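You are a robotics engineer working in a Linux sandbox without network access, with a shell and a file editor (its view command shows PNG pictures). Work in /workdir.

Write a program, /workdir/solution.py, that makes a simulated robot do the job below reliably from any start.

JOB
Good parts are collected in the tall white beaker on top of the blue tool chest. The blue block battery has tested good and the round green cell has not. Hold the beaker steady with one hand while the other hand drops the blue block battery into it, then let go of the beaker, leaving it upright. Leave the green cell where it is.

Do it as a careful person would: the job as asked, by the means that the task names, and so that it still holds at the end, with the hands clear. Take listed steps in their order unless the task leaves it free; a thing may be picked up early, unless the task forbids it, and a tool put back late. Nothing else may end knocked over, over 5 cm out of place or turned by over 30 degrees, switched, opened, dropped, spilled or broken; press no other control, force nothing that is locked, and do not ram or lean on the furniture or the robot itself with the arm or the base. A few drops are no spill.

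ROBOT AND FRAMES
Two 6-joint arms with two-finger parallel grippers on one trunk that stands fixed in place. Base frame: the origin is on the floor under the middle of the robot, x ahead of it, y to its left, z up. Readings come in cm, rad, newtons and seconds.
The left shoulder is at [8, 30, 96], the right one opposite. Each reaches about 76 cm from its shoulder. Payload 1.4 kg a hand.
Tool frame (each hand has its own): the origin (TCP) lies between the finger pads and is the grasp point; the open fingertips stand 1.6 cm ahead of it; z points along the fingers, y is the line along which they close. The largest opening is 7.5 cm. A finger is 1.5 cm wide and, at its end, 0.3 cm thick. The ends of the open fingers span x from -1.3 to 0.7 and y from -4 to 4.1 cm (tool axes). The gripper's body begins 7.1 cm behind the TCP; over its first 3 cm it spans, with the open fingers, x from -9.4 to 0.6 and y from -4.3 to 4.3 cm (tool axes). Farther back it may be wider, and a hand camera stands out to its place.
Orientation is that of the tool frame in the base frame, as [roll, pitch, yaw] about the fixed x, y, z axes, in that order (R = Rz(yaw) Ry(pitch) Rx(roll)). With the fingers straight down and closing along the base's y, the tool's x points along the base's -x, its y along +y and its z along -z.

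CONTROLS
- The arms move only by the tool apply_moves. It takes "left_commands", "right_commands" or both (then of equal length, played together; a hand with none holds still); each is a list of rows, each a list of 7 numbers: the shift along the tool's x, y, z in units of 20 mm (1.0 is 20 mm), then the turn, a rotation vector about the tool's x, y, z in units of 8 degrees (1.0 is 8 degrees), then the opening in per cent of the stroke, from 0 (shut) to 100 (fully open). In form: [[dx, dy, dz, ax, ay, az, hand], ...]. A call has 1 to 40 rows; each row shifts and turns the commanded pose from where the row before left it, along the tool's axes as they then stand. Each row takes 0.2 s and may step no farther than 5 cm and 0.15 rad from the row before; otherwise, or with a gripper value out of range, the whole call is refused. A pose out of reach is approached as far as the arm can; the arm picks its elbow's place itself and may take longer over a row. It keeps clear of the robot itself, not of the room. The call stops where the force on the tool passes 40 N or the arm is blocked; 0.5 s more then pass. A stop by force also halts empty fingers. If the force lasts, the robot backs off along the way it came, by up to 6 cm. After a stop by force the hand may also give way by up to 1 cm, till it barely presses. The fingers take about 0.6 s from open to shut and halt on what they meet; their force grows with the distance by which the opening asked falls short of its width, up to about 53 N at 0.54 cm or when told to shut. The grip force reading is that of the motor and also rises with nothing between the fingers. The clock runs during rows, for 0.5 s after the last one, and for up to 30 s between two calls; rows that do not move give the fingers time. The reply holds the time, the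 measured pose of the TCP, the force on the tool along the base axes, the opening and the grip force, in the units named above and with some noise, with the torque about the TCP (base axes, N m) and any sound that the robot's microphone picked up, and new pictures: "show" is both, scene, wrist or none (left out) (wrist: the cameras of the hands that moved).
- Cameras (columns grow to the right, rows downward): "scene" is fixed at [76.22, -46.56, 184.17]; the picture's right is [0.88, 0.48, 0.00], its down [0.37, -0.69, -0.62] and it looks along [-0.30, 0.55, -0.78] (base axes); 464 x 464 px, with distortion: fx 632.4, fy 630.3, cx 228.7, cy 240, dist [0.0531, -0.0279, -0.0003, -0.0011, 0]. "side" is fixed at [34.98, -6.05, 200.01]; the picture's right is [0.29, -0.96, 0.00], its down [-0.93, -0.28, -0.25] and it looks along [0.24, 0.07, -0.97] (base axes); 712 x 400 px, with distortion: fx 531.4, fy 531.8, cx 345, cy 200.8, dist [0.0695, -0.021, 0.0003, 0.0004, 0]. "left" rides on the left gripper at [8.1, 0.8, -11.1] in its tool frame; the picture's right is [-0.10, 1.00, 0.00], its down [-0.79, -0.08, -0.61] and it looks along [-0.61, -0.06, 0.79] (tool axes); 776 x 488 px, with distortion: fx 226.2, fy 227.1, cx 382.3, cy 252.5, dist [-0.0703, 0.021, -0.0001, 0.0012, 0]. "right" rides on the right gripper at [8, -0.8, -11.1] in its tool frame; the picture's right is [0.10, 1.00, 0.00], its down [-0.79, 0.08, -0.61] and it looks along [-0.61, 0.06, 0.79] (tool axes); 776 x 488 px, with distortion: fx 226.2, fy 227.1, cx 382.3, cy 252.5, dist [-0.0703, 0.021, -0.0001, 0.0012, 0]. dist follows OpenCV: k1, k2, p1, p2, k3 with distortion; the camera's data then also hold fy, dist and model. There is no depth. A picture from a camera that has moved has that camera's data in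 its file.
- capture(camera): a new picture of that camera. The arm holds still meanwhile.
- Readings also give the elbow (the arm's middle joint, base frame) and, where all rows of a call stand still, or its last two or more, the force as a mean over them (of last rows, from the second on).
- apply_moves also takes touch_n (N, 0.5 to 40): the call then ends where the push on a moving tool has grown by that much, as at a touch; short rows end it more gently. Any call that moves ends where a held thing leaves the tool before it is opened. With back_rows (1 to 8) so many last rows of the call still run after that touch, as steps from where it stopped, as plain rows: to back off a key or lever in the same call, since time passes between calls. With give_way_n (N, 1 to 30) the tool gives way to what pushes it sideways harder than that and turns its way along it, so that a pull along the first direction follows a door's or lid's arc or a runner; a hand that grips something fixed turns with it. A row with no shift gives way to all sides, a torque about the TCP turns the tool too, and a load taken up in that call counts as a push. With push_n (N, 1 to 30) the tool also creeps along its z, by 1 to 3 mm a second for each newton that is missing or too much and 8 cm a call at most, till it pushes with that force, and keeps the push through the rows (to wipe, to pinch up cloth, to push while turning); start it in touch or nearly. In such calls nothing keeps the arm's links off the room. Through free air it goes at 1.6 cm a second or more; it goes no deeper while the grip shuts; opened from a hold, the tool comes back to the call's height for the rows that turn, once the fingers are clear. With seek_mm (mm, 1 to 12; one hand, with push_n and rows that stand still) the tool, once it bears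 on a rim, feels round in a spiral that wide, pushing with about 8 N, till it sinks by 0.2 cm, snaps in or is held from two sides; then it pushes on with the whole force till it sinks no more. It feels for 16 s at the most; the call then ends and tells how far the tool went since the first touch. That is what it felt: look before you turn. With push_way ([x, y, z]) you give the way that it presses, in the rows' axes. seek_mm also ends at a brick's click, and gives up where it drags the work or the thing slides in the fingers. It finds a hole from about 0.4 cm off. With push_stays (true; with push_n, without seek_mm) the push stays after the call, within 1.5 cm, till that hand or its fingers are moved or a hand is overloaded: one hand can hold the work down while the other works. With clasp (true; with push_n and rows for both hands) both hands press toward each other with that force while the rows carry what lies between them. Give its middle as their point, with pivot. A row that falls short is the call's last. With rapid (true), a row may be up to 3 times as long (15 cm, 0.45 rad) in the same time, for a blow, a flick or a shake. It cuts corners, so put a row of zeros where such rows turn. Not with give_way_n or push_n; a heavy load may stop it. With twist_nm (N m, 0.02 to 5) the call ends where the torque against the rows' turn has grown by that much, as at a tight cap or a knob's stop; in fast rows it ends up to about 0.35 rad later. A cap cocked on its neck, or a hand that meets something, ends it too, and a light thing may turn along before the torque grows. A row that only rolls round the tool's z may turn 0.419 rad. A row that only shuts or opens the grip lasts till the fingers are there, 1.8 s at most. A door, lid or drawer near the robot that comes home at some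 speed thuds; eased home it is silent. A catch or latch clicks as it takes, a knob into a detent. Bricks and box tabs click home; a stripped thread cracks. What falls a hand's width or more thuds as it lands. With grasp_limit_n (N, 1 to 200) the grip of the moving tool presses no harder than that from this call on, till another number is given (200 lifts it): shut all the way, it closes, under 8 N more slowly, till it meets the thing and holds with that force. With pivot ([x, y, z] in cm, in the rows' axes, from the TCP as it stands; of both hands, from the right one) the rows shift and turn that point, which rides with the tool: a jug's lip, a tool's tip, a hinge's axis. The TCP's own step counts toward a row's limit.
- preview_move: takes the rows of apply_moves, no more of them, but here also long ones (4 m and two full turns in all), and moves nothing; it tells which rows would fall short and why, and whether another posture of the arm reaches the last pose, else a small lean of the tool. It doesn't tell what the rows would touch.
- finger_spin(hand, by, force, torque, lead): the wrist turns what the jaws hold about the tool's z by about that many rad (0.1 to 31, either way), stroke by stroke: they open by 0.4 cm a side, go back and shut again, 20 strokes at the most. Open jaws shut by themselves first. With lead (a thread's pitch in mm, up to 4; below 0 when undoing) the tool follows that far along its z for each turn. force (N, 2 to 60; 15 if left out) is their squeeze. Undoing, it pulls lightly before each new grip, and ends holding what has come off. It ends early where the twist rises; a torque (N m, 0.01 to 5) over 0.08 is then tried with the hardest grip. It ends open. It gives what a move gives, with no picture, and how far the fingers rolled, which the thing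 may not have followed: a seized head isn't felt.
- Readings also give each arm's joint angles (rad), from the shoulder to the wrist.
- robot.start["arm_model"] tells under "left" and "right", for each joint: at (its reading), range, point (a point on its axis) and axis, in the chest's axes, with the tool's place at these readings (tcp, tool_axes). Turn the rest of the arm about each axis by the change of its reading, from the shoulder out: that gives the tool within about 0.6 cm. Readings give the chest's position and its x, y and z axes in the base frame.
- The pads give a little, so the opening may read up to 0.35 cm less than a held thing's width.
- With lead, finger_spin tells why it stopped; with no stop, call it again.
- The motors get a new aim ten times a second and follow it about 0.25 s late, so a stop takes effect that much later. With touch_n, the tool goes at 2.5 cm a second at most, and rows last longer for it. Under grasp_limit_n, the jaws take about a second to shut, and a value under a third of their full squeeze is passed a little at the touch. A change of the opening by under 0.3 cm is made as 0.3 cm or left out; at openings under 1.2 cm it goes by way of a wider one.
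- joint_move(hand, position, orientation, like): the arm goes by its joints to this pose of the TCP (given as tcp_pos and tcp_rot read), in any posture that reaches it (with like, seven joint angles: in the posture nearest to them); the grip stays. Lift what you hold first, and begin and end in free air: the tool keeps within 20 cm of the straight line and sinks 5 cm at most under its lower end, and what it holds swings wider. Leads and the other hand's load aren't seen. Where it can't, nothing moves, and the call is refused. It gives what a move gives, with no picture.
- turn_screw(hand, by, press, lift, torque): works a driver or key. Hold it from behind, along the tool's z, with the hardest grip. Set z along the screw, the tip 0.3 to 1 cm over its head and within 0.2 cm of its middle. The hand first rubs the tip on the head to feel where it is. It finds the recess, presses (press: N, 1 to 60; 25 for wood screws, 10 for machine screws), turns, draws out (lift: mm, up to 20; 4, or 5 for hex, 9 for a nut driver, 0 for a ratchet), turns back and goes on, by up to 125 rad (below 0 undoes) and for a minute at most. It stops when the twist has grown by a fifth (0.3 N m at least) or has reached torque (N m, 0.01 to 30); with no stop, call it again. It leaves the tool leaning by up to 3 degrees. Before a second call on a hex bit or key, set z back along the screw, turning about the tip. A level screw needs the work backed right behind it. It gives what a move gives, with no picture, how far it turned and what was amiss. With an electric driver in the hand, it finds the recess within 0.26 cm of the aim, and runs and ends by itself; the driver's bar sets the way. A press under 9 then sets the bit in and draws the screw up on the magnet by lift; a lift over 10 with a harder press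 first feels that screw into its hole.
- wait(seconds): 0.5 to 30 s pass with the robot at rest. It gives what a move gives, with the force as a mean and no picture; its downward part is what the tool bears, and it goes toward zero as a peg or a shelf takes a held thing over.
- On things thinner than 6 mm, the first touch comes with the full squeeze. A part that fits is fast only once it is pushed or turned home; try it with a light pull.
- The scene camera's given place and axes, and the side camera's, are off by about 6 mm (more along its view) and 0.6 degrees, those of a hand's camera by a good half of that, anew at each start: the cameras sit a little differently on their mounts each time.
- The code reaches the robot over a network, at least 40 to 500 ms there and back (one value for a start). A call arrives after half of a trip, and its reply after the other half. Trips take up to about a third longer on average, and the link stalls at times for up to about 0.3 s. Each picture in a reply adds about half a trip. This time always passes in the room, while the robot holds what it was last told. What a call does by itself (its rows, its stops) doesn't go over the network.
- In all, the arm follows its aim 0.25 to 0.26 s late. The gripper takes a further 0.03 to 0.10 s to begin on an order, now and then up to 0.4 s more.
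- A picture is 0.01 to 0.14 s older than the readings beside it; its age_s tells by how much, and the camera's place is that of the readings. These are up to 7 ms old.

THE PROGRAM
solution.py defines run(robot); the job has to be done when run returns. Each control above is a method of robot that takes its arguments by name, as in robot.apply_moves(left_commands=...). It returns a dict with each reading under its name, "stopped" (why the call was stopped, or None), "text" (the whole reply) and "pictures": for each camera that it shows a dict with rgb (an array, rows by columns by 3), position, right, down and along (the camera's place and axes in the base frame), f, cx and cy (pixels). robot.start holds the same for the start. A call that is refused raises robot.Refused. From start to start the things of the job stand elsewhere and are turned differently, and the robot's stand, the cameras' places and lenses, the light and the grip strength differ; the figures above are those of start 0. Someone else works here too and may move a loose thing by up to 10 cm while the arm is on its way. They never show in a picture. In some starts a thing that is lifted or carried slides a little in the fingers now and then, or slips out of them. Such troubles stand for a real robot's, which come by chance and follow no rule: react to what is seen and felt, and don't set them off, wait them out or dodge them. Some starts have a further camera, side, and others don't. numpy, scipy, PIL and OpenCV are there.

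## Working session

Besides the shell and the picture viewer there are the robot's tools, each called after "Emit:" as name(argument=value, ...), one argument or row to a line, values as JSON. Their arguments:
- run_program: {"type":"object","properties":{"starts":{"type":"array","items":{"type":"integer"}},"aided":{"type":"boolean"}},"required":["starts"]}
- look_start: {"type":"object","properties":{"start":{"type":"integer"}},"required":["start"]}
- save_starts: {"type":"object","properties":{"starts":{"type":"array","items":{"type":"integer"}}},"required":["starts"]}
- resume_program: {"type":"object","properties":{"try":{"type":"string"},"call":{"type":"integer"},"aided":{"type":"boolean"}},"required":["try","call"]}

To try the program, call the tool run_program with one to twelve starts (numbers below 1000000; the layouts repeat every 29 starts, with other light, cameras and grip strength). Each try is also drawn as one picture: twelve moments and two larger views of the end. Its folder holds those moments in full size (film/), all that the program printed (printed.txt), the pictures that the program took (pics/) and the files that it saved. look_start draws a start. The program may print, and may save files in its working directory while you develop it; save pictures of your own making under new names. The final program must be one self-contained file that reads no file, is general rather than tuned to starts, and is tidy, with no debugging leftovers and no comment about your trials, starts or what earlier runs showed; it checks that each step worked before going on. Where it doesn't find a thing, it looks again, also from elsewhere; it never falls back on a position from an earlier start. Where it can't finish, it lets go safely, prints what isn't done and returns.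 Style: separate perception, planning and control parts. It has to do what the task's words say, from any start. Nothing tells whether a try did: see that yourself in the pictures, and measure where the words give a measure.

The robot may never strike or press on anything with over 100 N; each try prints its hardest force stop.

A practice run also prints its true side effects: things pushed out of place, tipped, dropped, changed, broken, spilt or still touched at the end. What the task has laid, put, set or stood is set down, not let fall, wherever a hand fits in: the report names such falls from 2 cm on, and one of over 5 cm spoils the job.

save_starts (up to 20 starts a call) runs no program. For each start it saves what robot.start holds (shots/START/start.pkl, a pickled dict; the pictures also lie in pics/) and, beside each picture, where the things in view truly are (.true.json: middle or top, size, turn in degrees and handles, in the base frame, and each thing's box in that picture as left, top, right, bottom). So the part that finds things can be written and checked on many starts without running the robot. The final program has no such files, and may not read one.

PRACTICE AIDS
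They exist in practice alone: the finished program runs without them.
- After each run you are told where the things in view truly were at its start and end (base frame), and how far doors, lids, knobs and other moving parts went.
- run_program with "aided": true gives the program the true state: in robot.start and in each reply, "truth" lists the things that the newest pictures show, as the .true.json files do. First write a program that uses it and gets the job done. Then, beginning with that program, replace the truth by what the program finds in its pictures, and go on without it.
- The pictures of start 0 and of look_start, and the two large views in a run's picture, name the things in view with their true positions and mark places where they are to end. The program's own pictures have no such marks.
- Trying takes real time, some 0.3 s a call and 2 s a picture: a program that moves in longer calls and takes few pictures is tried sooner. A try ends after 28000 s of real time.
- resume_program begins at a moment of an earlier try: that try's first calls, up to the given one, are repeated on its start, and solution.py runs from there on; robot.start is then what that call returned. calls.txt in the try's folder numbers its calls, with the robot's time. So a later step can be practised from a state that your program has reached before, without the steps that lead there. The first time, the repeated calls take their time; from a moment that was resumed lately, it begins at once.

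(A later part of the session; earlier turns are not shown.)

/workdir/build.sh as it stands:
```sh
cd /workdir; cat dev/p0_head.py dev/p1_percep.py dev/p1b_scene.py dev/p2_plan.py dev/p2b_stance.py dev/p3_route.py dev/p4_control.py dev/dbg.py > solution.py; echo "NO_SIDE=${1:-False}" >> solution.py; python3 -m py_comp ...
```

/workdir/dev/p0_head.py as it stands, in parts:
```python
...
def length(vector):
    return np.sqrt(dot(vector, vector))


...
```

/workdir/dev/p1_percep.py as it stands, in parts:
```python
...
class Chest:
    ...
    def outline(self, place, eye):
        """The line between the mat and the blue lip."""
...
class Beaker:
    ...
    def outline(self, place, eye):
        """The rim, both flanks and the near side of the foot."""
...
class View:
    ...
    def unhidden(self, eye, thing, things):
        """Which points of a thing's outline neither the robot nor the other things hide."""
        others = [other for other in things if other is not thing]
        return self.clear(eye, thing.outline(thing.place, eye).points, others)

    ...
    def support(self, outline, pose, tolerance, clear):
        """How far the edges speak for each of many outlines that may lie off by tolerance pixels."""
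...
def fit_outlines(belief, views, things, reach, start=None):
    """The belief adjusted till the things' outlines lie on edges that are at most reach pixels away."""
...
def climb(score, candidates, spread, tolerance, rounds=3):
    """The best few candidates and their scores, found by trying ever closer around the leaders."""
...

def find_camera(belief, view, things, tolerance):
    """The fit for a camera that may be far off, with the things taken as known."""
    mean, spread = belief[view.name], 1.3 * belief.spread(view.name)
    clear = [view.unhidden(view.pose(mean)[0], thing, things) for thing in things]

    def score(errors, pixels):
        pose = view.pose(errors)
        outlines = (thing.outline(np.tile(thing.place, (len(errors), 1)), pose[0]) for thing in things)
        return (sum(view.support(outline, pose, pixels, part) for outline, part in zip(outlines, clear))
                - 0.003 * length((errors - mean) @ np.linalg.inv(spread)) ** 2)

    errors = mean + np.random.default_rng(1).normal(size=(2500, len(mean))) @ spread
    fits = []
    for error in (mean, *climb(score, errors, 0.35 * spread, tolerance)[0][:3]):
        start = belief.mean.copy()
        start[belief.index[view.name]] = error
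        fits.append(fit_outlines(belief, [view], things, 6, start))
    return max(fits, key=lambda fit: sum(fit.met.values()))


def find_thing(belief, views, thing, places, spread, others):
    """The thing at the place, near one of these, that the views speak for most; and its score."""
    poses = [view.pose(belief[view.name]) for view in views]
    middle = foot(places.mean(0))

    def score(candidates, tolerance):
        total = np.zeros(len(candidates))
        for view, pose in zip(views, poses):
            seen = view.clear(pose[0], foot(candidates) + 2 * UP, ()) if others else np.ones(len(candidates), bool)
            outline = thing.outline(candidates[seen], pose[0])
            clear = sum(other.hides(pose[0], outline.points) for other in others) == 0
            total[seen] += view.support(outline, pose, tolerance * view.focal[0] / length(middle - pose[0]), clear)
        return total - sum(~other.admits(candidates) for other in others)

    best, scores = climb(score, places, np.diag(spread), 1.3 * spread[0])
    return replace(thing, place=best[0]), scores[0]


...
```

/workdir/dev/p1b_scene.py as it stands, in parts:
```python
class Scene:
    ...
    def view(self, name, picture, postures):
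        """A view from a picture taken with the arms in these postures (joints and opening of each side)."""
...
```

View /workdir/v/m.png

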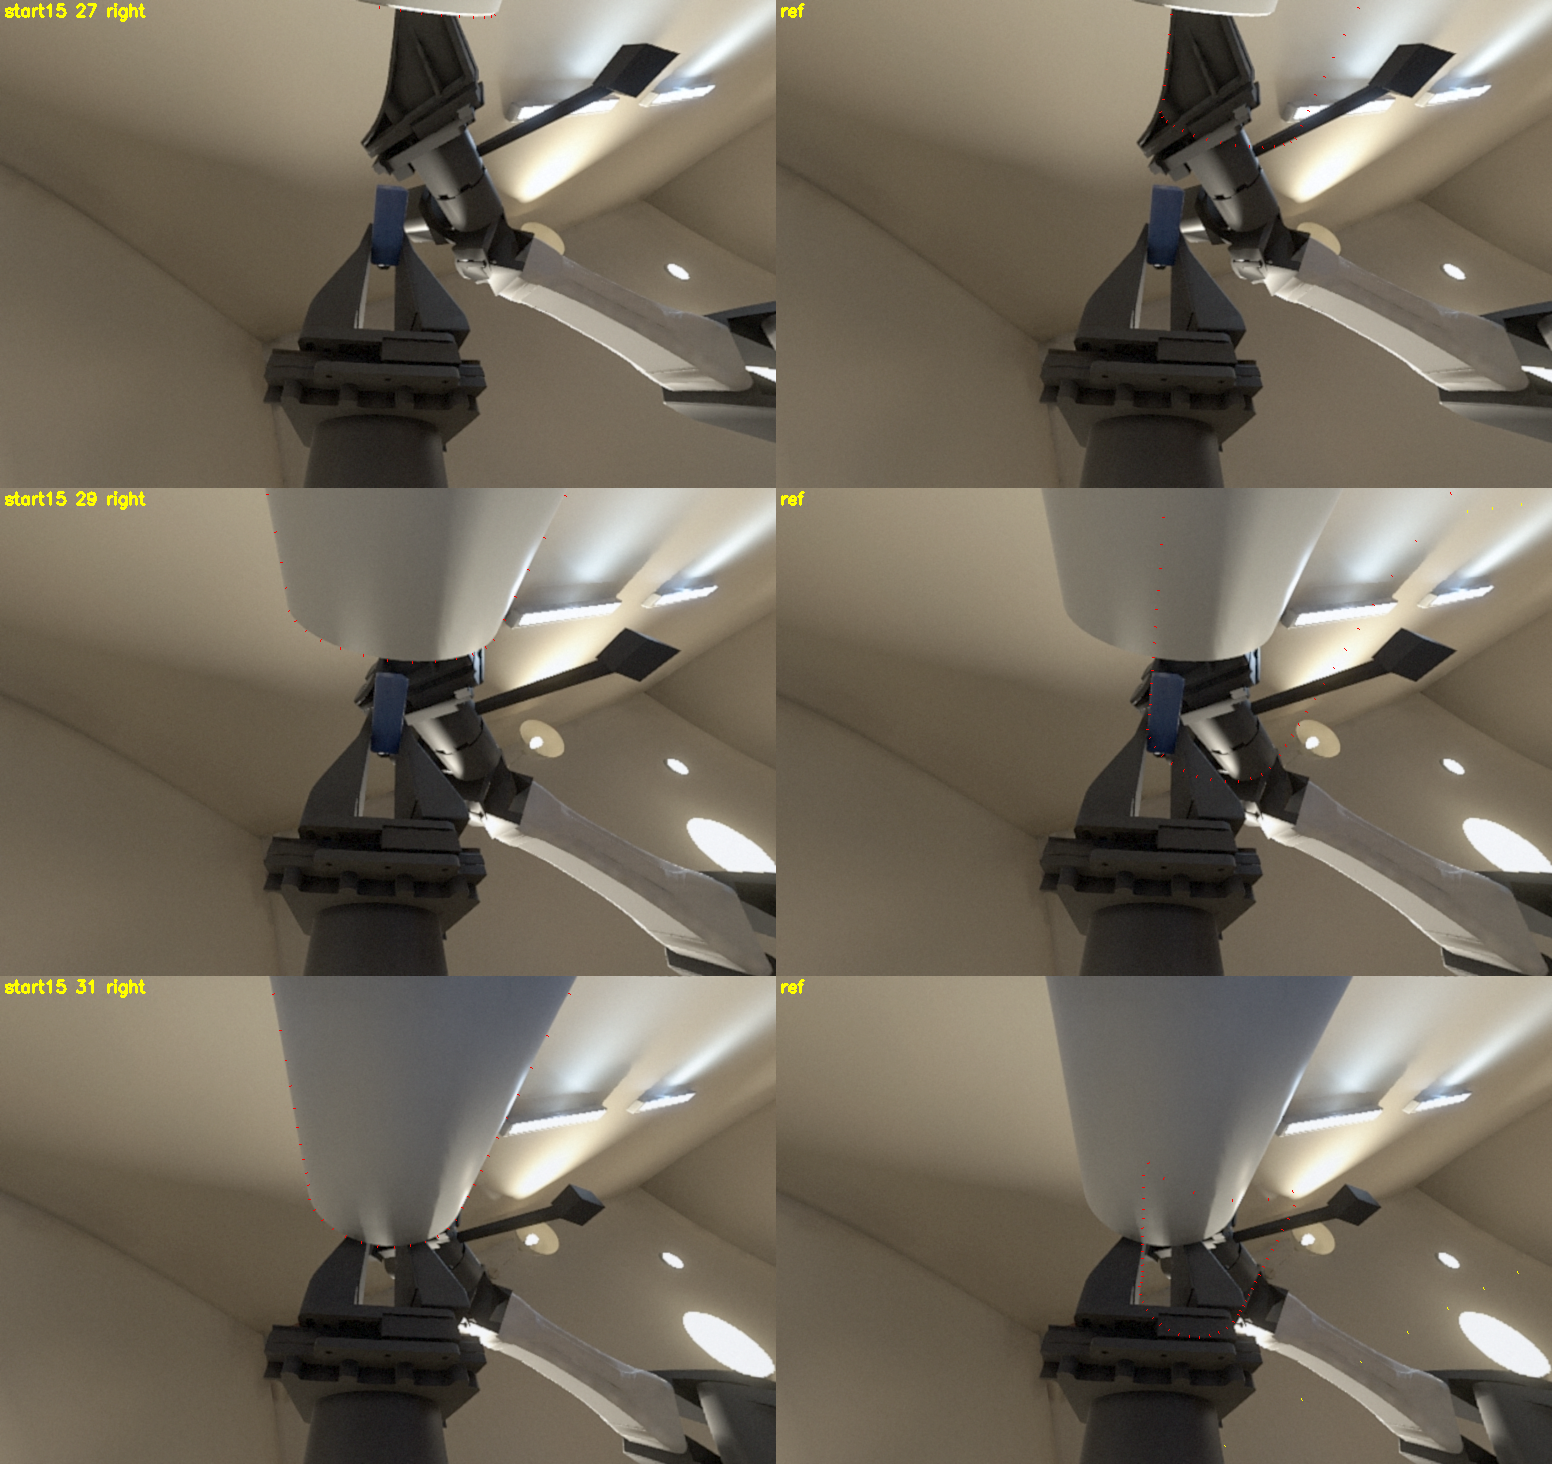

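```bash
cd /workdir && python3 - <<'E'
p='dev/p1_percep.py'; s=open(p).read()
old=s[s.index("def find_camera("):s.index("def find_thing(")]
new='''def find_camera(belief, view, things, tolerance):
    """The fit for a camera that may be far off, with the things taken as known."""
    index, mean, spread = belief.index[view.name], belief[view.name], 1.3 * belief.spread(view.name)
    clear = [view.unhidden(view.pose(mean)[0], thing, things) for thing in things]

    def oddness(errors):
        return length((errors - mean) @ np.linalg.inv(spread)) ** 2

    def score(errors, pixels):
        pose = view.pose(errors)
        outlines = (thing.outline(np.tile(thing.place, (len(errors), 1)), pose[0]) for thing in things)
        return (sum(view.support(outline, pose, pixels, part) for outline, part in zip(outlines, clear))
                - 0.003 * oddness(errors))

    errors = mean + np.random.default_rng(1).normal(size=(2500, len(mean))) @ spread
    fits = []
    for error in (mean, *climb(score, errors, 0.35 * spread, tolerance)[0][:3]):
        start = belief.mean.copy()
        start[index] = error
        fits.append(fit_outlines(belief, [view], things, 6, start))
    return max(fits, key=lambda fit: sum(fit.met.values()) - 0.4 * sum(fit.in_view.values())
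               - 0.25 * oddness(fit.mean[index]))


'''
s=s.replace(old,new)
open(p,'w').write(s)
E
(python3 ev.py 012_start10:115 009_start21 010_start4 010_start28 011_start9 012_start3 012_start13  > v/a.txt 2>&1 & python3 ev.py 012_start5 012_start15:39 012_start14 012_start16 012_start26 012_start27 > v/b.txt 2>&1; wait); cat v/a.txt v/b.txt | wc -l; cat v/a.txt v/b.txt | awk '{d=substr($5,2)+0; if ((d<20 && $7>0.4) || $0~/ NO / || $7>1.2) print}' | cut -c1-170
```

```text
209
start10 28 l bat d9 err 0.45 [-0.39  0.15  0.17] rot 1.4 ok ev 35 che 11/52 bea 46/51 bat 19/25 | ref 21/52 39/51 24/25 seen batbeache 12.3s
start10 33 l bat d7 err 0.52 [0.01 0.13 0.51] rot 1.9 ok ev 12 che 2/13 bea 18/30 bat 13/16 | ref 14/54 23/44 10/32 seen batbeache 8.4s
start10 84 r bat d10 err 0.41 [-0.25 -0.23  0.23] rot 0.7 ok ev 45 che 53/73 bea 37/46 bat 9/32 | ref 54/73 37/47 23/32 seen batbeache 8.4s
start21 28 r bea d2 err 0.52 [0.24 0.43 0.14] rot 0.5 ok ev 22 che 20/31 bea 26/38 | ref 21/32 31/38 seen beache 2.1s
start28 17 l bea d4 err 0.45 [ 0.33 -0.14  0.27] rot 0.6 ok ev 20 che 12/19 bea 27/35 bat 0/0 | ref 13/20 32/37 0/0 seen beache 2.0s
start28 26 r bea d7 err 0.80 [-0.49 -0.62 -0.14] rot 0.9 ok ev 7 che 0/9 bea 18/23 | ref 0/10 24/24 seen beache 1.5s
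start28 28 r bea d3 err 0.86 [-0.51 -0.53 -0.45] rot 1.3 ok ev 10 che 0/14 bea 25/34 | ref 0/14 31/32 seen beache 1.5s
start9 35 l bat d5 err 0.44 [-0.41  0.12  0.1 ] rot 0.5 ok ev 34 che 27/68 bea 27/35 bat 24/24 | ref 28/66 30/41 15/23 seen batbeache 1.8s
start9 38 l bea d8 err 8.25 [-3.3  -2.04  7.28] rot 10.1 NO ev 3 che 0/0 bea 12/27 | ref 0/17 19/32 seen che 1.3s
start3 17 l bea d4 err 1.14 [ 0.93 -0.61  0.26] rot 1.6 NO ev 0 che 4/27 bea 16/36 bat 0/0 | ref 6/28 28/39 0/0 seen che 1.7s
start3 27 r bea d13 err 1.12 [1.01 0.38 0.32] rot 0.4 NO ev 4 che 21/47 bea 15/43 | ref 24/51 12/44 seen che 1.5s
start3 29 r bea d6 err 0.75 [0.58 0.29 0.38] rot 0.6 ok ev 9 che 23/36 bea 15/47 | ref 28/43 16/52 seen che 1.8s
start3 31 r bea d3 err 0.84 [0.67 0.17 0.48] rot 0.5 ok ev 12 che 29/42 bea 12/41 | ref 27/43 19/43 seen che 1.7s
start13 27 r bea d12 err 0.86 [-0.48 -0.65  0.3 ] rot 0.7 NO ev 1 che 0/10 bea 12/22 | ref 5/9 17/26 seen che 1.6s
start5 21 r bat d6 err 0.65 [ 0.49  0.32 -0.28] rot 1.2 ok ev 18 che 34/79 bea 24/34 bat 8/23 | ref 38/75 22/36 27/28 seen beache 4.5s
start15 24 r bat d5 err 0.92 [-0.35 -0.84  0.11] rot 0.5 ok ev 22 che 35/87 bea 21/27 bat 13/20 | ref 33/87 25/35 12/17 seen batbeache 2.6s
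start15 27 r bea d11 err 6.25 [-3.79  1.27  4.81] rot 7.0 ok ev 6 che 0/0 bea 9/9 | ref 0/0 18/28 seen beache 1.0s
start15 29 r bea d5 err 8.74 [-3.89  0.99  7.76] rot 9.6 ok ev 14 che 0/0 bea 22/22 | ref 0/3 26/39 seen beache 1.1s
start15 31 r bea d10 err 11.13 [-3.22  0.67 10.63] rot 11.7 ok ev 22 che 0/0 bea 34/34 | ref 1/45 19/44 seen beache 1.2s
start14 24 r bea d12 err 0.44 [-0.37 -0.23 -0.09] rot 1.8 ok ev 5 che 0/3 bea 18/33 | ref 0/6 27/33 seen beache 1.6s
start16 54 r bea d8 err 5.46 [-1.02 -0.71  5.31] rot 5.4 NO ev 0 che 0/0 bea 0/0 | ref 0/0 15/28 seen che 1.6s
start26 33 l bat d11 err 0.54 [-0.45  0.27 -0.14] rot 0.5 ok ev 32 che 18/49 bea 38/46 bat 20/30 | ref 26/48 46/49 26/30 seen batbeache 2.7s
start26 38 l bat d5 err 0.72 [-0.57  0.28 -0.34] rot 0.8 ok ev 25 che 18/55 bea 34/42 bat 13/16 | ref 26/54 37/43 15/16 seen batbeache 1.8s
start26 41 l bea d8 err 4.82 [-1.36  0.71  4.57] rot 5.6 NO ev 0 che 0/0 bea 0/0 | ref 0/0 9/22 seen che 1.2s
start27 27 r bea d9 err 5.33 [-1.41 -0.61  5.11] rot 6.8 NO ev 0 che 0/0 bea 0/0 | ref 0/0 7/20 seen che 0.9s
```

```bash
cd /workdir && wc -l dev/*.py && cat build.sh && cat dev/p4_control.py
```

```text
   69 dev/base.py
   53 dev/dbg.py
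   21 dev/e1.py
   53 dev/e2.py
   16 dev/e3.py
   70 dev/p0_head.py
  444 dev/p1_percep.py
  174 dev/p1b_scene.py
  176 dev/p2_plan.py
  280 dev/p2b_stance.py
  106 dev/p3_route.py
  457 dev/p4_control.py
 1919 total
cd /workdir; cat dev/p0_head.py dev/p1_percep.py dev/p1b_scene.py dev/p2_plan.py dev/p2b_stance.py dev/p3_route.py dev/p4_control.py dev/dbg.py > solution.py; echo "NO_SIDE=${1:-False}" >> solution.py; python3 -m py_compile solution.py
# ======================================================================================
# Control
# ======================================================================================

class Setback(Exception):
    """A step didn't work; the job goes on from a fresh look."""


class Impasse(Setback):
    """The job can't go on as the things stand."""


class Link:
    """Calls the robot's controls and keeps the newest readings."""

    def __init__(self, robot):
        self.robot, self.readings = robot, dict(robot.start)

    def call(self, control, **arguments):
        try:
            reply = getattr(self.robot, control)(**arguments)
        except self.robot.Refused as refusal:
            raise Setback(f"{control} was refused: {refusal}") from refusal
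        self.readings.update(reply)
        if reply.get("stopped"):
            raise Setback(f"a move was stopped: {reply['stopped']}")
        return reply


class Hand:
    """Drives one arm along paths given as joint readings, leading each joint by its friction and sag."""
    ROW_TIME, ROW_SHIFT, ROW_TURN = 0.2, 2.0, 8 * DEG
    FRICTION = np.array([0.19, 0.68, 0.3, 0.47, 0.45, 0.38]) * DEG
    SAG = np.array([0, -0.15, -0.1, -0.1, 0, 0]) * DEG

    def __init__(self, link, side):
        self.link, self.side = link, side
        self.arm = Arm(side, link.readings["arm_model"][side], link.readings["chest position"])
        self.opening = STROKE       # as told; width is as measured
        self.stance = None          # the stance that the hand is in or on its last stretch to
        self.settle()

    @property
    def joints(self):
        return np.delete(self.link.readings[f"{self.side}_joint angles"], 2)

    @property
    def width(self):
        return self.link.readings[f"{self.side}_gripper_width"]

    def pose(self):
        return self.arm.pose(self.joints)

    def balls(self):
        return self.arm.balls(self.joints, self.width)

    def settle(self):
        """Starts afresh from where the arm is."""
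        self.goal = self.aim = self.joints
        self.slack, self.trim = np.zeros(6), np.zeros(3)

    def send(self, steps, **options):
        """Plays steps (shift and turn, in tool axes) with the present opening."""
        rows = np.c_[steps[:, :3] / self.ROW_SHIFT, steps[:, 3:] / self.ROW_TURN,
                     np.full(len(steps), np.clip(100 * self.opening / STROKE, 0, 100))]
        try:
            for part in np.array_split(rows, -(-len(rows) // 40)):
                self.link.call("apply_moves", **{f"{self.side}_commands": part.tolist()}, **options)
        except Setback:
            self.settle()
            raise

    def steps_along(self, path):
        positions, axes = self.arm.read_pose(path)
        return np.c_[np.einsum("nij,ni->nj", axes[:-1], np.diff(positions, axis=0)),
                     Rotation.from_matrix(transposed(axes[:-1]) @ axes[1:]).as_rotvec()]

    def follow(self, waypoints, speed):
        """Moves through joint waypoints at about this speed (cm/s), easing in and out."""
        corners = np.array([self.goal, *waypoints])
        path = np.vstack([np.linspace(a, b, 30, endpoint=False) for a, b in zip(corners, corners[1:])] + [corners[-1]])
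        steps = self.steps_along(path)
        times = np.r_[0, np.cumsum(np.maximum(length(steps[:, :3]), 30 * length(steps[:, 3:])) / speed + 1e-9)]
        share = np.linspace(0, 1, int(1.3 * times[-1] / self.ROW_TIME) + 3)
        share -= 0.3 * np.sin(2 * np.pi * share) / (2 * np.pi)
        rows = np.stack([np.interp(np.r_[share, 1] * times[-1], times, joint) for joint in path.T], 1)
        aims = [self.aim]
        for before, row in zip(rows, rows[1:]):
            self.slack = np.clip(self.slack + 8 * (row - before), -self.FRICTION, self.FRICTION)
            aims.append(row + self.slack + self.SAG)
        self.send(self.steps_along(np.array(aims)))
        self.goal, self.aim = corners[-1], aims[-1]
        if length(self.arm.pose(self.goal)[0] - self.pose()[0]) > 3:
            self.settle()
            raise Setback(f"the {self.side} hand didn't get where it was sent")

    def glide(self, position, axes, tolerance=np.inf, speed=4.0):
        """A short straight move, corrected till it ends within the tolerance; gives how far off it ends."""
        for attempt in range(3):
            start, start_axes = self.arm.pose(self.goal)
            turn = Rotation.from_matrix(start_axes.T @ axes).as_rotvec()
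            share = np.linspace(0, 1, 5)[1:, None]
            self.follow(self.arm.solve(start + share * (position + self.trim - start),
                                       start_axes @ Rotation.from_rotvec(share * turn).as_matrix())[0], speed)
            miss = position - self.pose()[0]
            debug('glide', self.side, attempt, 'err', -miss, 'trim', self.trim, self.link.readings[self.side + '_force'])
            self.trim = np.clip(0.8 * self.trim + 0.6 * miss, -1, 1)
            if length(miss) < tolerance:
                break
        return length(miss)

    def set_opening(self, opening):
        self.opening = opening
        self.send(np.zeros((4, 6)))

    def grip(self, force):
        self.opening = 0.0
        self.send(np.zeros((5, 6)), grasp_limit_n=force)


class Job:
    """The steps of the job, each checked before the next."""
    ROUNDS = 14
    RIM_FORCE, BATTERY_FORCE = 18.0, 40.0
    RIM_WIDTH, BATTERY_WIDTH = (0.12, 1.2), (1.2, 5.3)      # what the opening reads when they are held

    def __init__(self, robot):
        self.link = Link(robot)
        self.hands = {side: Hand(self.link, side) for side in SIDES}
        self.scene = Scene({side: hand.arm for side, hand in self.hands.items()})
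        self.fixed_cameras = [name for name in ("scene", "side") if name in robot.start["pictures"]]
        self.holder = self.carrier = None       # the hands on the beaker and on the battery
        self.pick = self.carried = None         # the stance that the battery was taken in, and the battery then
        self.mover = self.home = None           # the hand that has moved the beaker, and from where
        self.dropped = False

    # ---- looking

    def views(self, names):
        pictures = {name: self.link.call("capture", camera=name)["pictures"][name] for name in names}
        postures = {side: (hand.joints, hand.width) for side, hand in self.hands.items()}
        return [self.scene.view(name, picture, postures) for name, picture in pictures.items()]

    def look(self, hand, name):
        """Sights a thing with a hand's camera; a loose one is searched for with all if it isn't where it was."""
        views = self.views([hand.side])
        seen, hidden = self.scene.update(views, ())
        if name not in seen and not (name == "beaker" and self.holder):
            seen, hidden = self.scene.update(views + self.views(self.fixed_cameras), (name,))
            if name not in seen | hidden:
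                raise Setback(f"the {name} isn't where it was")
        debug_look(self, hand, name, seen)
        return getattr(self.scene, name)

    def find_chest(self):
        """Finds the chest, if need be after drawing the hands back and up to see better."""
        views = self.views(self.fixed_cameras)
        self.scene.find_chest(views)
        for swing in (0.0, 0.4, -0.4):
            if not self.scene.chest:
                for hand in self.hands.values():
                    hand.follow(blind_rise(hand.arm, hand.goal, swing), 10)
                views = self.views([*self.fixed_cameras, *SIDES])
                self.scene.find_chest(views)
        if not self.scene.chest:
            raise Impasse("the tool chest isn't to be seen")
        self.scene.update(views, ("beaker",))

    def survey(self):
        """Looks over the mat with every camera, from other places too while a thing is missing."""
        free = [hand for hand in self.hands.values() if hand is not self.holder]
        for number in range(3):
            for hand in free:
                self.withdraw(hand, number)
            views = self.views([*self.fixed_cameras, *(hand.side for hand in free)])
            seen = self.scene.update(views, ("battery",) if self.holder else ("beaker", "battery"))[0]
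            self.scene.find_cell(views)
            debug_look(self, None, '', seen)
            if ("beaker" in seen or self.holder) and ("battery" in seen or self.dropped):
                break
        return seen

    # ---- moving

    def other_hand(self, hand):
        return self.hands[other(hand.side)]

    def gap_function(self, hand):
        obstacles = [self.other_hand(hand).balls(), cell_balls(self.scene.cell)]
        if self.scene.battery:
            obstacles.append(battery_balls(self.scene.battery))
        return gap_function(hand.arm, self.scene, np.vstack(obstacles), max(hand.opening, hand.width),
                            load_of(self.pick, self.carried) if hand is self.carrier else None)

    def travel(self, hand, position, axes):
        """Takes a hand to a pose by a route that keeps clear of everything."""
        goal, gap_of = hand.arm.solve(position + hand.trim, axes)[0], self.gap_function(hand)
        for margin in (4.0, 2.5, 1.5, 0.8):
            waypoints = route(hand.arm, hand.goal, goal, gap_of, margin)
            if waypoints:
                debug('route', hand.side, len(waypoints), margin)
                return hand.follow(waypoints, 9 if hand is self.carrier else 14)
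        raise Setback(f"the {hand.side} hand has no free route")

    def withdraw(self, hand, number=0):
        """Takes an empty hand back to where it is out of the way and overlooks the mat."""
        position, axes = lookout(hand.arm, self.scene, number)
        if length(position - hand.pose()[0]) > 3:
            self.travel(hand, position, axes)
        if hand.opening < STROKE:
            hand.set_opening(STROKE)

    def approach(self, hand, name, choose, distance):
        """Brings a hand to this distance before a stance, sighting the thing on the way, and gives the stance.

        choose() gives the stance, and a new one where the thing turns out to stand elsewhere.
        """
        stance, near = choose(), False
        for _ in range(7):
            if not stance:
                break
            if hand is not self.carrier:
                hand.opening = stance.opening
            position, axes = stance.backed(distance)
            self.travel(hand, position if near else stand_off(hand.arm, position, axes, self.gap_function(hand)), axes)
            before = getattr(self.scene, name)
            thing = self.look(hand, name)
            if has_moved(before, thing, stance):
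                stance, near = choose(), False
            elif near:
                hand.stance = stance.at(thing.place)
                return hand.stance
            else:
                stance, near = stance.at(thing.place), True
        raise Setback(f"the {hand.side} hand can't get at the {name}")

    def leave(self, hand):
        """Backs a hand out of its stance; it lets go first of anything but a carried battery."""
        stance = hand.stance
        if hand is not self.carrier:
            hand.set_opening(stance.opening)
        if hand is self.holder:
            self.holder = None
        position, axes = hand.pose()
        hand.stance = None
        hand.glide(position + max(4.5 - dot(position - stance.position, stance.way_out), 1) * stance.way_out, axes)

    # ---- the beaker

    def holds_beaker(self, hand):
        return hand.opening == 0 and self.RIM_WIDTH[0] < hand.width < self.RIM_WIDTH[1]

    def take_beaker(self, hand, planned):
        """Pinches the beaker's wall at the rim."""
        def choose():
            return planned if planned and apart(planned.place, self.scene.beaker.place) < 1.2 else None

        pinch = self.approach(hand, "beaker", choose, 4.0)
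        hand.glide(*pinch.backed(2.4))
        beaker = self.look(hand, "beaker")
        if apart(beaker.place, pinch.place) > 1:
            raise Setback("the beaker has been moved")
        hand.stance = pinch.at(beaker.place)
        if hand.glide(*hand.stance.backed(0), 0.4, speed=3) > 1:
            raise Setback("the fingers don't get down over the rim")
        hand.grip(self.RIM_FORCE)
        debug('pinch width', hand.width, self.link.readings[hand.side + '_grip_force'], 'expected', pinch.opening - 1.9, 'tilt', np.arccos(-pinch.axes[2, 2]) / DEG)
        if not self.holds_beaker(hand):
            raise Setback("the fingers missed the beaker's wall")
        self.holder = hand
        self.look(hand, "beaker")

    def carry_beaker(self, place):
        """Moves the held beaker to a place, lifted just clear of the mat."""
        hand, shift = self.holder, (place - self.scene.beaker.place) * [1, 1, 0]
        position, axes = hand.pose()
        for step in (1.2 * UP, 1.2 * UP + shift):
            hand.glide(position + step, axes, speed=3)
        hand.stance = hand.stance.at(hand.stance.place + shift)
        hand.glide(position + shift - 0.1 * UP, axes, 0.4, speed=2)
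        self.scene.expect(Beaker(place))
        self.look(hand, "beaker")
        if not self.holds_beaker(hand):
            raise Setback("the beaker slipped out of the fingers")

    def beaker_displaced(self):
        return self.mover is not None and apart(self.scene.beaker.place, self.home) > 2

    def release_beaker(self):
        """Lets go of the beaker, in its old place if this hand has moved it."""
        if self.holder is self.mover and self.beaker_displaced():
            self.carry_beaker(self.home)
        self.leave(self.holder)

    # ---- the battery

    def holds_battery(self, hand):
        return hand.opening == 0 and self.BATTERY_WIDTH[0] < hand.width < self.BATTERY_WIDTH[1]

    def choose_pick(self, hand):
        return Planner(self.scene).pick(hand.side, self.other_hand(hand).balls())

    def take_battery(self, hand):
        """Takes the battery and lifts it clear of the mat."""
        pick = self.approach(hand, "battery", lambda: self.choose_pick(hand), 5.0)
        if hand.glide(*pick.backed(0), 0.5) > 1.2:
            raise Setback("the fingers don't get around the battery")
        hand.grip(self.BATTERY_FORCE)
        debug('battery width', hand.width, 'tilt', np.arccos(-pick.axes[2, 2]) / DEG, 'cost', pick.cost)
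        if not self.holds_battery(hand):
            raise Setback("the fingers missed the battery")
        position, axes = hand.pose()
        self.carrier, self.carried, self.pick = hand, self.scene.battery, replace(pick, position=position, axes=axes)
        self.scene.forget_battery()
        hand.stance = None
        hand.glide(*self.pick.lifted())
        self.check_load()

    def check_load(self):
        if not self.holds_battery(self.carrier):
            raise Setback("the battery slipped out of the fingers")

    def set_down_battery(self, place):
        """Sets the carried battery on the mat at a place."""
        hand, down = self.carrier, self.pick.at(place)
        self.travel(hand, *down.lifted())
        self.scene.update(self.views([hand.side]), ())
        hand.stance = down
        hand.glide(down.position - 0.1 * UP, down.axes, 0.4, speed=2.5)
        self.check_load()
        self.carrier = None
        self.scene.expect(replace(self.carried, place=place))
        self.leave(hand)

    def drop_battery(self):
        """Brings the battery into the mouth of the held beaker and lets go of it."""
        hand, load = self.carrier, load_of(self.pick, self.carried)

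        def choose():
            return Planner(self.scene).drop(hand.side, load, hand.width, self.holder.balls())

        drop = self.approach(hand, "beaker", choose, 4.0)
        hand.glide(*drop.backed(0), 0.5)
        self.look(hand, "beaker")
        self.check_load()
        debug('room in mouth', self.room_in_mouth(), 'cost', drop.cost, 'tilt', np.arccos(-drop.axes[2, 2]) / DEG)
        if self.room_in_mouth() < 0.2:
            raise Setback("the battery isn't over the beaker's mouth")
        if not self.holds_beaker(self.holder):
            raise Setback("the beaker slipped out of the fingers")
        self.carrier, self.dropped = None, True
        self.leave(hand)
        self.withdraw(hand)

    def room_in_mouth(self):
        return room_in_mouth(load_balls(load_of(self.pick, self.carried), *self.carrier.pose()), self.scene.beaker)

    # ---- the whole job

    def work(self):
        """Goes on from where the job stands; tells whether it is done."""
        if not self.scene.chest:
            self.find_chest()
        seen = self.survey()
        if "battery" in seen:
            self.dropped = False
        if self.holder:
            if "battery" in seen and cost_of(self.choose_pick(self.other_hand(self.holder))) < 8:
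                self.collect()
            self.release_beaker()
        elif "beaker" not in seen:
            raise Impasse("the beaker isn't to be seen standing")
        elif "battery" in seen:
            self.carry_out(Planner(self.scene).plan())
        elif not self.dropped:
            raise Impasse("the battery isn't to be seen on the chest")
        elif self.beaker_displaced():
            self.take_beaker(self.mover, Planner(self.scene).pinch(self.mover.side))
            self.release_beaker()
        else:
            return True
        return False

    def carry_out(self, plan):
        debug(plan and (plan.holder, plan.cost, 'relay', plan.relay and plan.relay.place, 'shift', plan.held_at - plan.pinch.place))
        if not plan:
            raise Impasse("the things stand out of the hands' reach")
        hand = self.hands[plan.holder]
        if plan.relay:
            self.take_battery(hand)
            self.set_down_battery(relay_place(self.pick, plan.relay))
            return
        self.take_beaker(hand, plan.pinch)
        if apart(plan.held_at, plan.pinch.place) > 0:
            if not self.beaker_displaced():
                self.mover, self.home = hand, plan.pinch.place
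            self.carry_beaker(plan.held_at)
        self.collect()
        self.release_beaker()

    def collect(self):
        self.take_battery(self.other_hand(self.holder))
        self.drop_battery()

    def recover(self):
        """After a setback, brings the hands into the clear; only a beaker that is well held stays in hand."""
        self.link.call("wait", seconds=1.0)
        if self.carrier and not self.holds_battery(self.carrier):
            self.dropped = self.room_in_mouth() > -2
            self.carrier = None
        for hand in self.hands.values():
            if hand.stance and not (hand is self.holder and self.holds_beaker(hand)):
                self.leave(hand)
        if self.carrier:
            self.set_down_battery(self.pick.place)

    def run(self):
        """Works till the job is done; gives what stands in the way if it can't be."""
        troubles, upset = [], False
        for _ in range(self.ROUNDS):
            try:
                if upset:
                    self.recover()
                upset = False
                if self.work():
                    return None
            except Setback as setback:
                print(f"Setback: {setback}.")
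                troubles, upset = troubles + [setback], True
                if sum(isinstance(trouble, Impasse) for trouble in troubles) > 1:
                    break
        self.let_go()
        return str(troubles[-1]) if troubles else "the steps didn't lead to the end"

    def let_go(self):
        """Sets down and lets go of what is held and draws the hands back, as far as that works."""
        for _ in range(3):
            try:
                self.recover()
                if self.holder:
                    self.release_beaker()
                for hand in self.hands.values() if self.scene.chest else ():
                    self.withdraw(hand)
                return
            except Setback as setback:
                print(f"Setback: {setback}.")


def run(robot):
    job = Job(robot)
    obstacle = job.run()
    if not obstacle:
        print("Done: the battery is in the beaker, which stands upright and free.")
    elif job.dropped:
        print(f"Not done: the battery was dropped in, but the beaker isn't known to be as it should ({obstacle}).")
    else:
        print(f"Not done: the battery isn't in the beaker ({obstacle}).")
```

```bash
cd /workdir && cat dev/p0_head.py dev/p1b_scene.py
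```

```text
"""Hold the beaker by its rim with one hand and drop the block battery into it with the other.

Lengths are in cm and angles in rad, in the robot's base frame.
"""
import copy
from dataclasses import dataclass, replace

import cv2
import numpy as np
from scipy.sparse.csgraph import shortest_path
from scipy.spatial.transform import Rotation

UP = np.array([0.0, 0.0, 1.0])
DEG = np.pi / 180
SIDES = ("left", "right")
STROKE = 7.5

# Sizes of the furniture and of the things of the job.
TOP_Z = 96.0                         # the mat on the chest
MAT_HALF = np.array([22.1, 33.1])    # half its depth and width, inside the lip
LIP_WIDTH, LIP_HEIGHT = 1.0, 0.9
BEAKER_HEIGHT, RIM_RADIUS, FOOT_RADIUS, WALL = 13.0, 4.8, 4.45, 0.25
RIM_Z = TOP_Z + BEAKER_HEIGHT
STANDING, ON_EDGE, FLAT = (2.55, 1.7, 4.45), (4.45, 1.7, 2.55), (4.45, 2.55, 1.7)


def heading(angle):
    """Level unit vectors at these azimuths."""
    angle = np.asarray(angle, float)
    return np.stack([np.cos(angle), np.sin(angle), np.zeros_like(angle)], -1)


def azimuth(vector):
    return np.arctan2(vector[..., 1], vector[..., 0])


def dot(a, b):
    return np.einsum("...i,...i->...", a, b)


def length(vector):
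    return np.sqrt(dot(vector, vector))


def turned(vector, angle):
    """Vectors turned about the vertical."""
    c, s = np.cos(angle), np.sin(angle)
    x, y = c * vector[..., 0] - s * vector[..., 1], s * vector[..., 0] + c * vector[..., 1]
    return np.stack([x, y, np.broadcast_to(vector[..., 2], x.shape)], -1)


def transposed(matrix):
    return np.swapaxes(matrix, -1, -2)


def foot(place):
    """The point on the mat for places given as (x, y, yaw)."""
    return place * [1, 1, 0] + TOP_Z * UP


def apart(place, other):
    """The distance on the mat between places."""
    return length((place - other)[..., :2])


def grid(*axes):
    """Every combination of the values on these axes, one a row."""
    return np.stack(np.meshgrid(*axes, indexing="ij"), -1).reshape(-1, len(axes))


class Scene:
    """What is known of the things, and of how far the cameras and the arms lie from their readings."""
    CAMERA_ERROR = [0.7 * DEG] * 3 + [0.8] * 3
    MOUNT_ERROR = [0.35 * DEG] * 3 + [0.4] * 3
    ARM_ERROR = np.r_[np.array([1.0, 1.0, 1.2, 2.0, 2.5, 2.5]) * DEG, [0.2] * 3]
    ARM_DRIFT = np.r_[np.array([0.1, 0.15, 0.15, 0.25, 0.25, 0.25]) * DEG, [0.1] * 3]
    THING_DRIFT = {"beaker": (0.4, 0.4, 0), "battery": (0.2, 0.2, 3 * DEG)}
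    SEEN = {"chest": 0.35, "beaker": 0.5, "battery": 0.5, "fingers": 0.55}

    def __init__(self, arms):
        self.arms = arms
        self.belief = Belief(dict(chest=3, beaker=3, battery=3, scene=6, side=6, left=9, right=9))
        for name in ("scene", "side"):
            self.belief.reset(name, 0, self.CAMERA_ERROR)
        for side in SIDES:
            self.belief.reset(side, 0, self.ARM_ERROR)
        self.chest = self.beaker = self.battery = self.cell = None
        self.resting = STANDING         # the battery's size as it last rested on the mat
        self.mounts, self.sighted_at, self.aligned = {}, {}, set()

    def view(self, name, picture, postures):
        """A view from a picture taken with the arms in these postures (joints and opening of each side)."""
        balls = {side: self.arms[side].balls(*postures[side]) for side in SIDES}
        if name not in SIDES:
            return View(picture, name, rigid_pose(*given_pose(picture)), np.vstack(list(balls.values())))
        arm, (joints, opening) = self.arms[name], postures[name]
        balls[name] = balls[name][:CAMERA.start] - [0, 0, 0, 0.2]
        view = View(picture, name, None, np.zeros((0, 4)))
        (eye, axes), (position, tool) = given_pose(picture), arm.read_pose(joints)
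        mount = (eye - position) @ tool, axes @ tool
        if name not in self.mounts and opening > STROKE - 0.2:
            self.measure_mount(view, mount, opening)
        eye, axes = self.mounts.get(name, mount)

        def pose(error):
            position, tool = arm.chain(joints, error)[:2]
            return position + tool @ eye, axes @ transposed(tool)

        view.pose, view.joints, view.blockers = pose, joints, np.vstack(list(balls.values()))
        return view

    def measure_mount(self, view, mount, opening):
        """Finds where a hand's camera truly sits from where it shows the fingertips."""
        belief = Belief({view.name: 6, "fingers": 3})
        belief.reset(view.name, 0, self.MOUNT_ERROR)
        belief.reset("fingers", [opening, 0, 0], 0.02)
        view.pose = rigid_pose(*mount)
        fit = find_camera(belief, view, [Fingers(belief["fingers"])], 9)
        if self.shows(fit, "fingers"):
            self.mounts[view.name] = view.pose(fit.mean[:6])

    def shows(self, fit, name):
        return fit.share(name) >= self.SEEN[name]

    def accept(self, fit, things):
        self.belief.mean, self.belief.cov = fit.mean, fit.cov
        for thing in things:
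            setattr(self, thing.name, thing)
        for thing in filter(None, (self.chest, self.beaker, self.battery)):
            setattr(self, thing.name, replace(thing, place=self.belief[thing.name]))
        if self.battery:
            self.resting = self.battery.size
        for side, arm in self.arms.items():
            arm.error = self.belief[side]

    def expect(self, thing):
        """Notes that the robot has put a thing at a new place."""
        self.belief.reset(thing.name, thing.place, (0.7, 0.7, 8 * DEG))
        setattr(self, thing.name, thing)

    def forget_battery(self):
        self.battery = self.resting = None

    def find_chest(self, views):
        """Looks for the chest anywhere before the robot, with its front toward it."""
        depth, side, yaw = grid(np.arange(52, 96, 2.5), np.arange(-35, 41, 3), np.arange(-64, 65, 4) * DEG).T
        places = turned(np.c_[depth, side, yaw], yaw)
        chest, _ = find_thing(self.belief, views, Chest(None), places, (1.8, 1.8, 2 * DEG), [])
        belief = copy.deepcopy(self.belief)
        belief.reset("chest", chest.place, (2, 2, 2 * DEG))
        fit = fit_outlines(belief, views, [chest], 16)
        if self.shows(fit, "chest"):
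            self.belief.reset("chest", fit.mean[belief.index["chest"]], (2, 2, 2 * DEG))
            self.chest = replace(chest, place=self.belief["chest"])

    def align(self, view):
        """Finds a camera's error from the known things, a hand's camera's at each look; tells whether that worked."""
        if view.name in SIDES:
            self.aligned.discard(view.name)
            change = length(view.joints - self.sighted_at.get(view.name, view.joints))
            self.belief.loosen(view.name, self.ARM_DRIFT + 0.35 * min(change, 1.3) * self.ARM_ERROR)
            self.sighted_at[view.name] = view.joints
        if view.name not in self.aligned:
            fit = find_camera(self.belief, view, [thing for thing in (self.chest, self.beaker, self.battery) if thing], 16)
            self.lastalign = fit
            if fit.evidence(view.name) >= 4:
                self.accept(fit, [])
                self.aligned.add(view.name)
        return view.name in self.aligned

    def update(self, views, wanted):
        """Learns from new views: the fixed cameras tell where things now stand, and the hands' where the hands are."""
        fixed = [view for view in views if view.name not in SIDES and self.align(view)]
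        riding = [view for view in views if view.name in SIDES]
        if fixed and riding:
            self.track(fixed, wanted)
        return self.track(fixed + [view for view in riding if self.align(view)], wanted)

    def track(self, views, wanted):
        """Follows the things in aligned views, and searches the mat for wanted ones that aren't where they were.

        Gives the names of the things that were seen, and of those whose place none of the views shows.
        """
        seen, hidden, best = [self.chest], set(), None
        for name, search in (("beaker", self.search_beaker), ("battery", self.search_battery)):
            thing, fit = getattr(self, name), None
            if thing and views:
                self.belief.loosen(name, self.THING_DRIFT[name])
                fit = fit_outlines(self.belief, views, seen + [thing], 8)
            if not (fit and fit.covers(name)):
                hidden.add(name)
            if fit and not self.shows(fit, name):
                fit = None
            rival = views and name in wanted and not (fit and fit.is_close(name)) and search(views)
            if rival:
                belief = copy.deepcopy(self.belief)
                belief.reset(name, rival.place, (1, 1, 12 * DEG))
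                found = fit_outlines(belief, views, seen + [rival], 6)
                if self.shows(found, name) and found.evidence(name) >= max(fit.evidence(name) + 3 if fit else 0, 6):
                    self.belief, thing, fit = belief, rival, found
            if fit:
                seen, best = seen + [thing], fit
        if best:
            self.accept(best, seen)
        return {thing.name for thing in seen}, hidden

    def search_beaker(self, views):
        places = self.chest.places(1.2, FOOT_RADIUS - 1)
        return find_thing(self.belief, views, Beaker(None), places, (0.8, 0.8, 0), [])[0]

    def search_battery(self, views):
        """The likeliest block that is blue inside; in doubt it rests on the same face as before."""
        others = [thing for thing in (self.chest, self.beaker) if thing]
        places = self.chest.places(0.7, 0.5)
        blue = sum(np.clip(self.colours(views, foot(places) + height * UP, others)[0], 0, 0.15).sum(0)
                   for height in (0.8, 1.7, 3.2))
        places = (places[np.argsort(-blue)[:500], None] + np.arange(0, 180, 30)[:, None] * DEG * UP).reshape(-1, 3)
        found = []
        for size in (STANDING, ON_EDGE, FLAT):
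            battery, score = find_thing(self.belief, views, Battery(None, size), places, (0.4, 0.4, 12 * DEG), others)
            blue, shown = self.colours(views, battery.core(), others)
            if blue.sum() > 0.055 * max(shown.sum(), 10):
                found.append((score * (1.25 if size == self.resting else 1), size, battery))
        return max(found)[-1] if found else None

    def find_cell(self, views):
        """Notes where the green cell lies, so that it can be kept clear of."""
        places = self.chest.places(0.5, 1)
        views = [view for view in views if view.name in self.aligned]
        green = np.clip(-self.colours(views, foot(places) + 0.7 * UP, ())[0] - 0.04, 0, 0.06).sum(0)
        if np.max(green) > 0.03:
            self.cell = np.median(places[green > 0.8 * green.max()], axis=0)

    def colours(self, views, points, others):
        """For each view and point, how much bluer than green it looks, and whether it shows at all."""
        values, shown = np.zeros((2, len(views), len(points)))
        for k, view in enumerate(views):
            pose = view.pose(self.belief[view.name])
            pixels, inside = view.project(points, pose)
            shown[k] = inside & view.clear(pose[0], points, others)
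            values[k] = shown[k] * view.sample(view.tint, pixels)
        return values, shown
```

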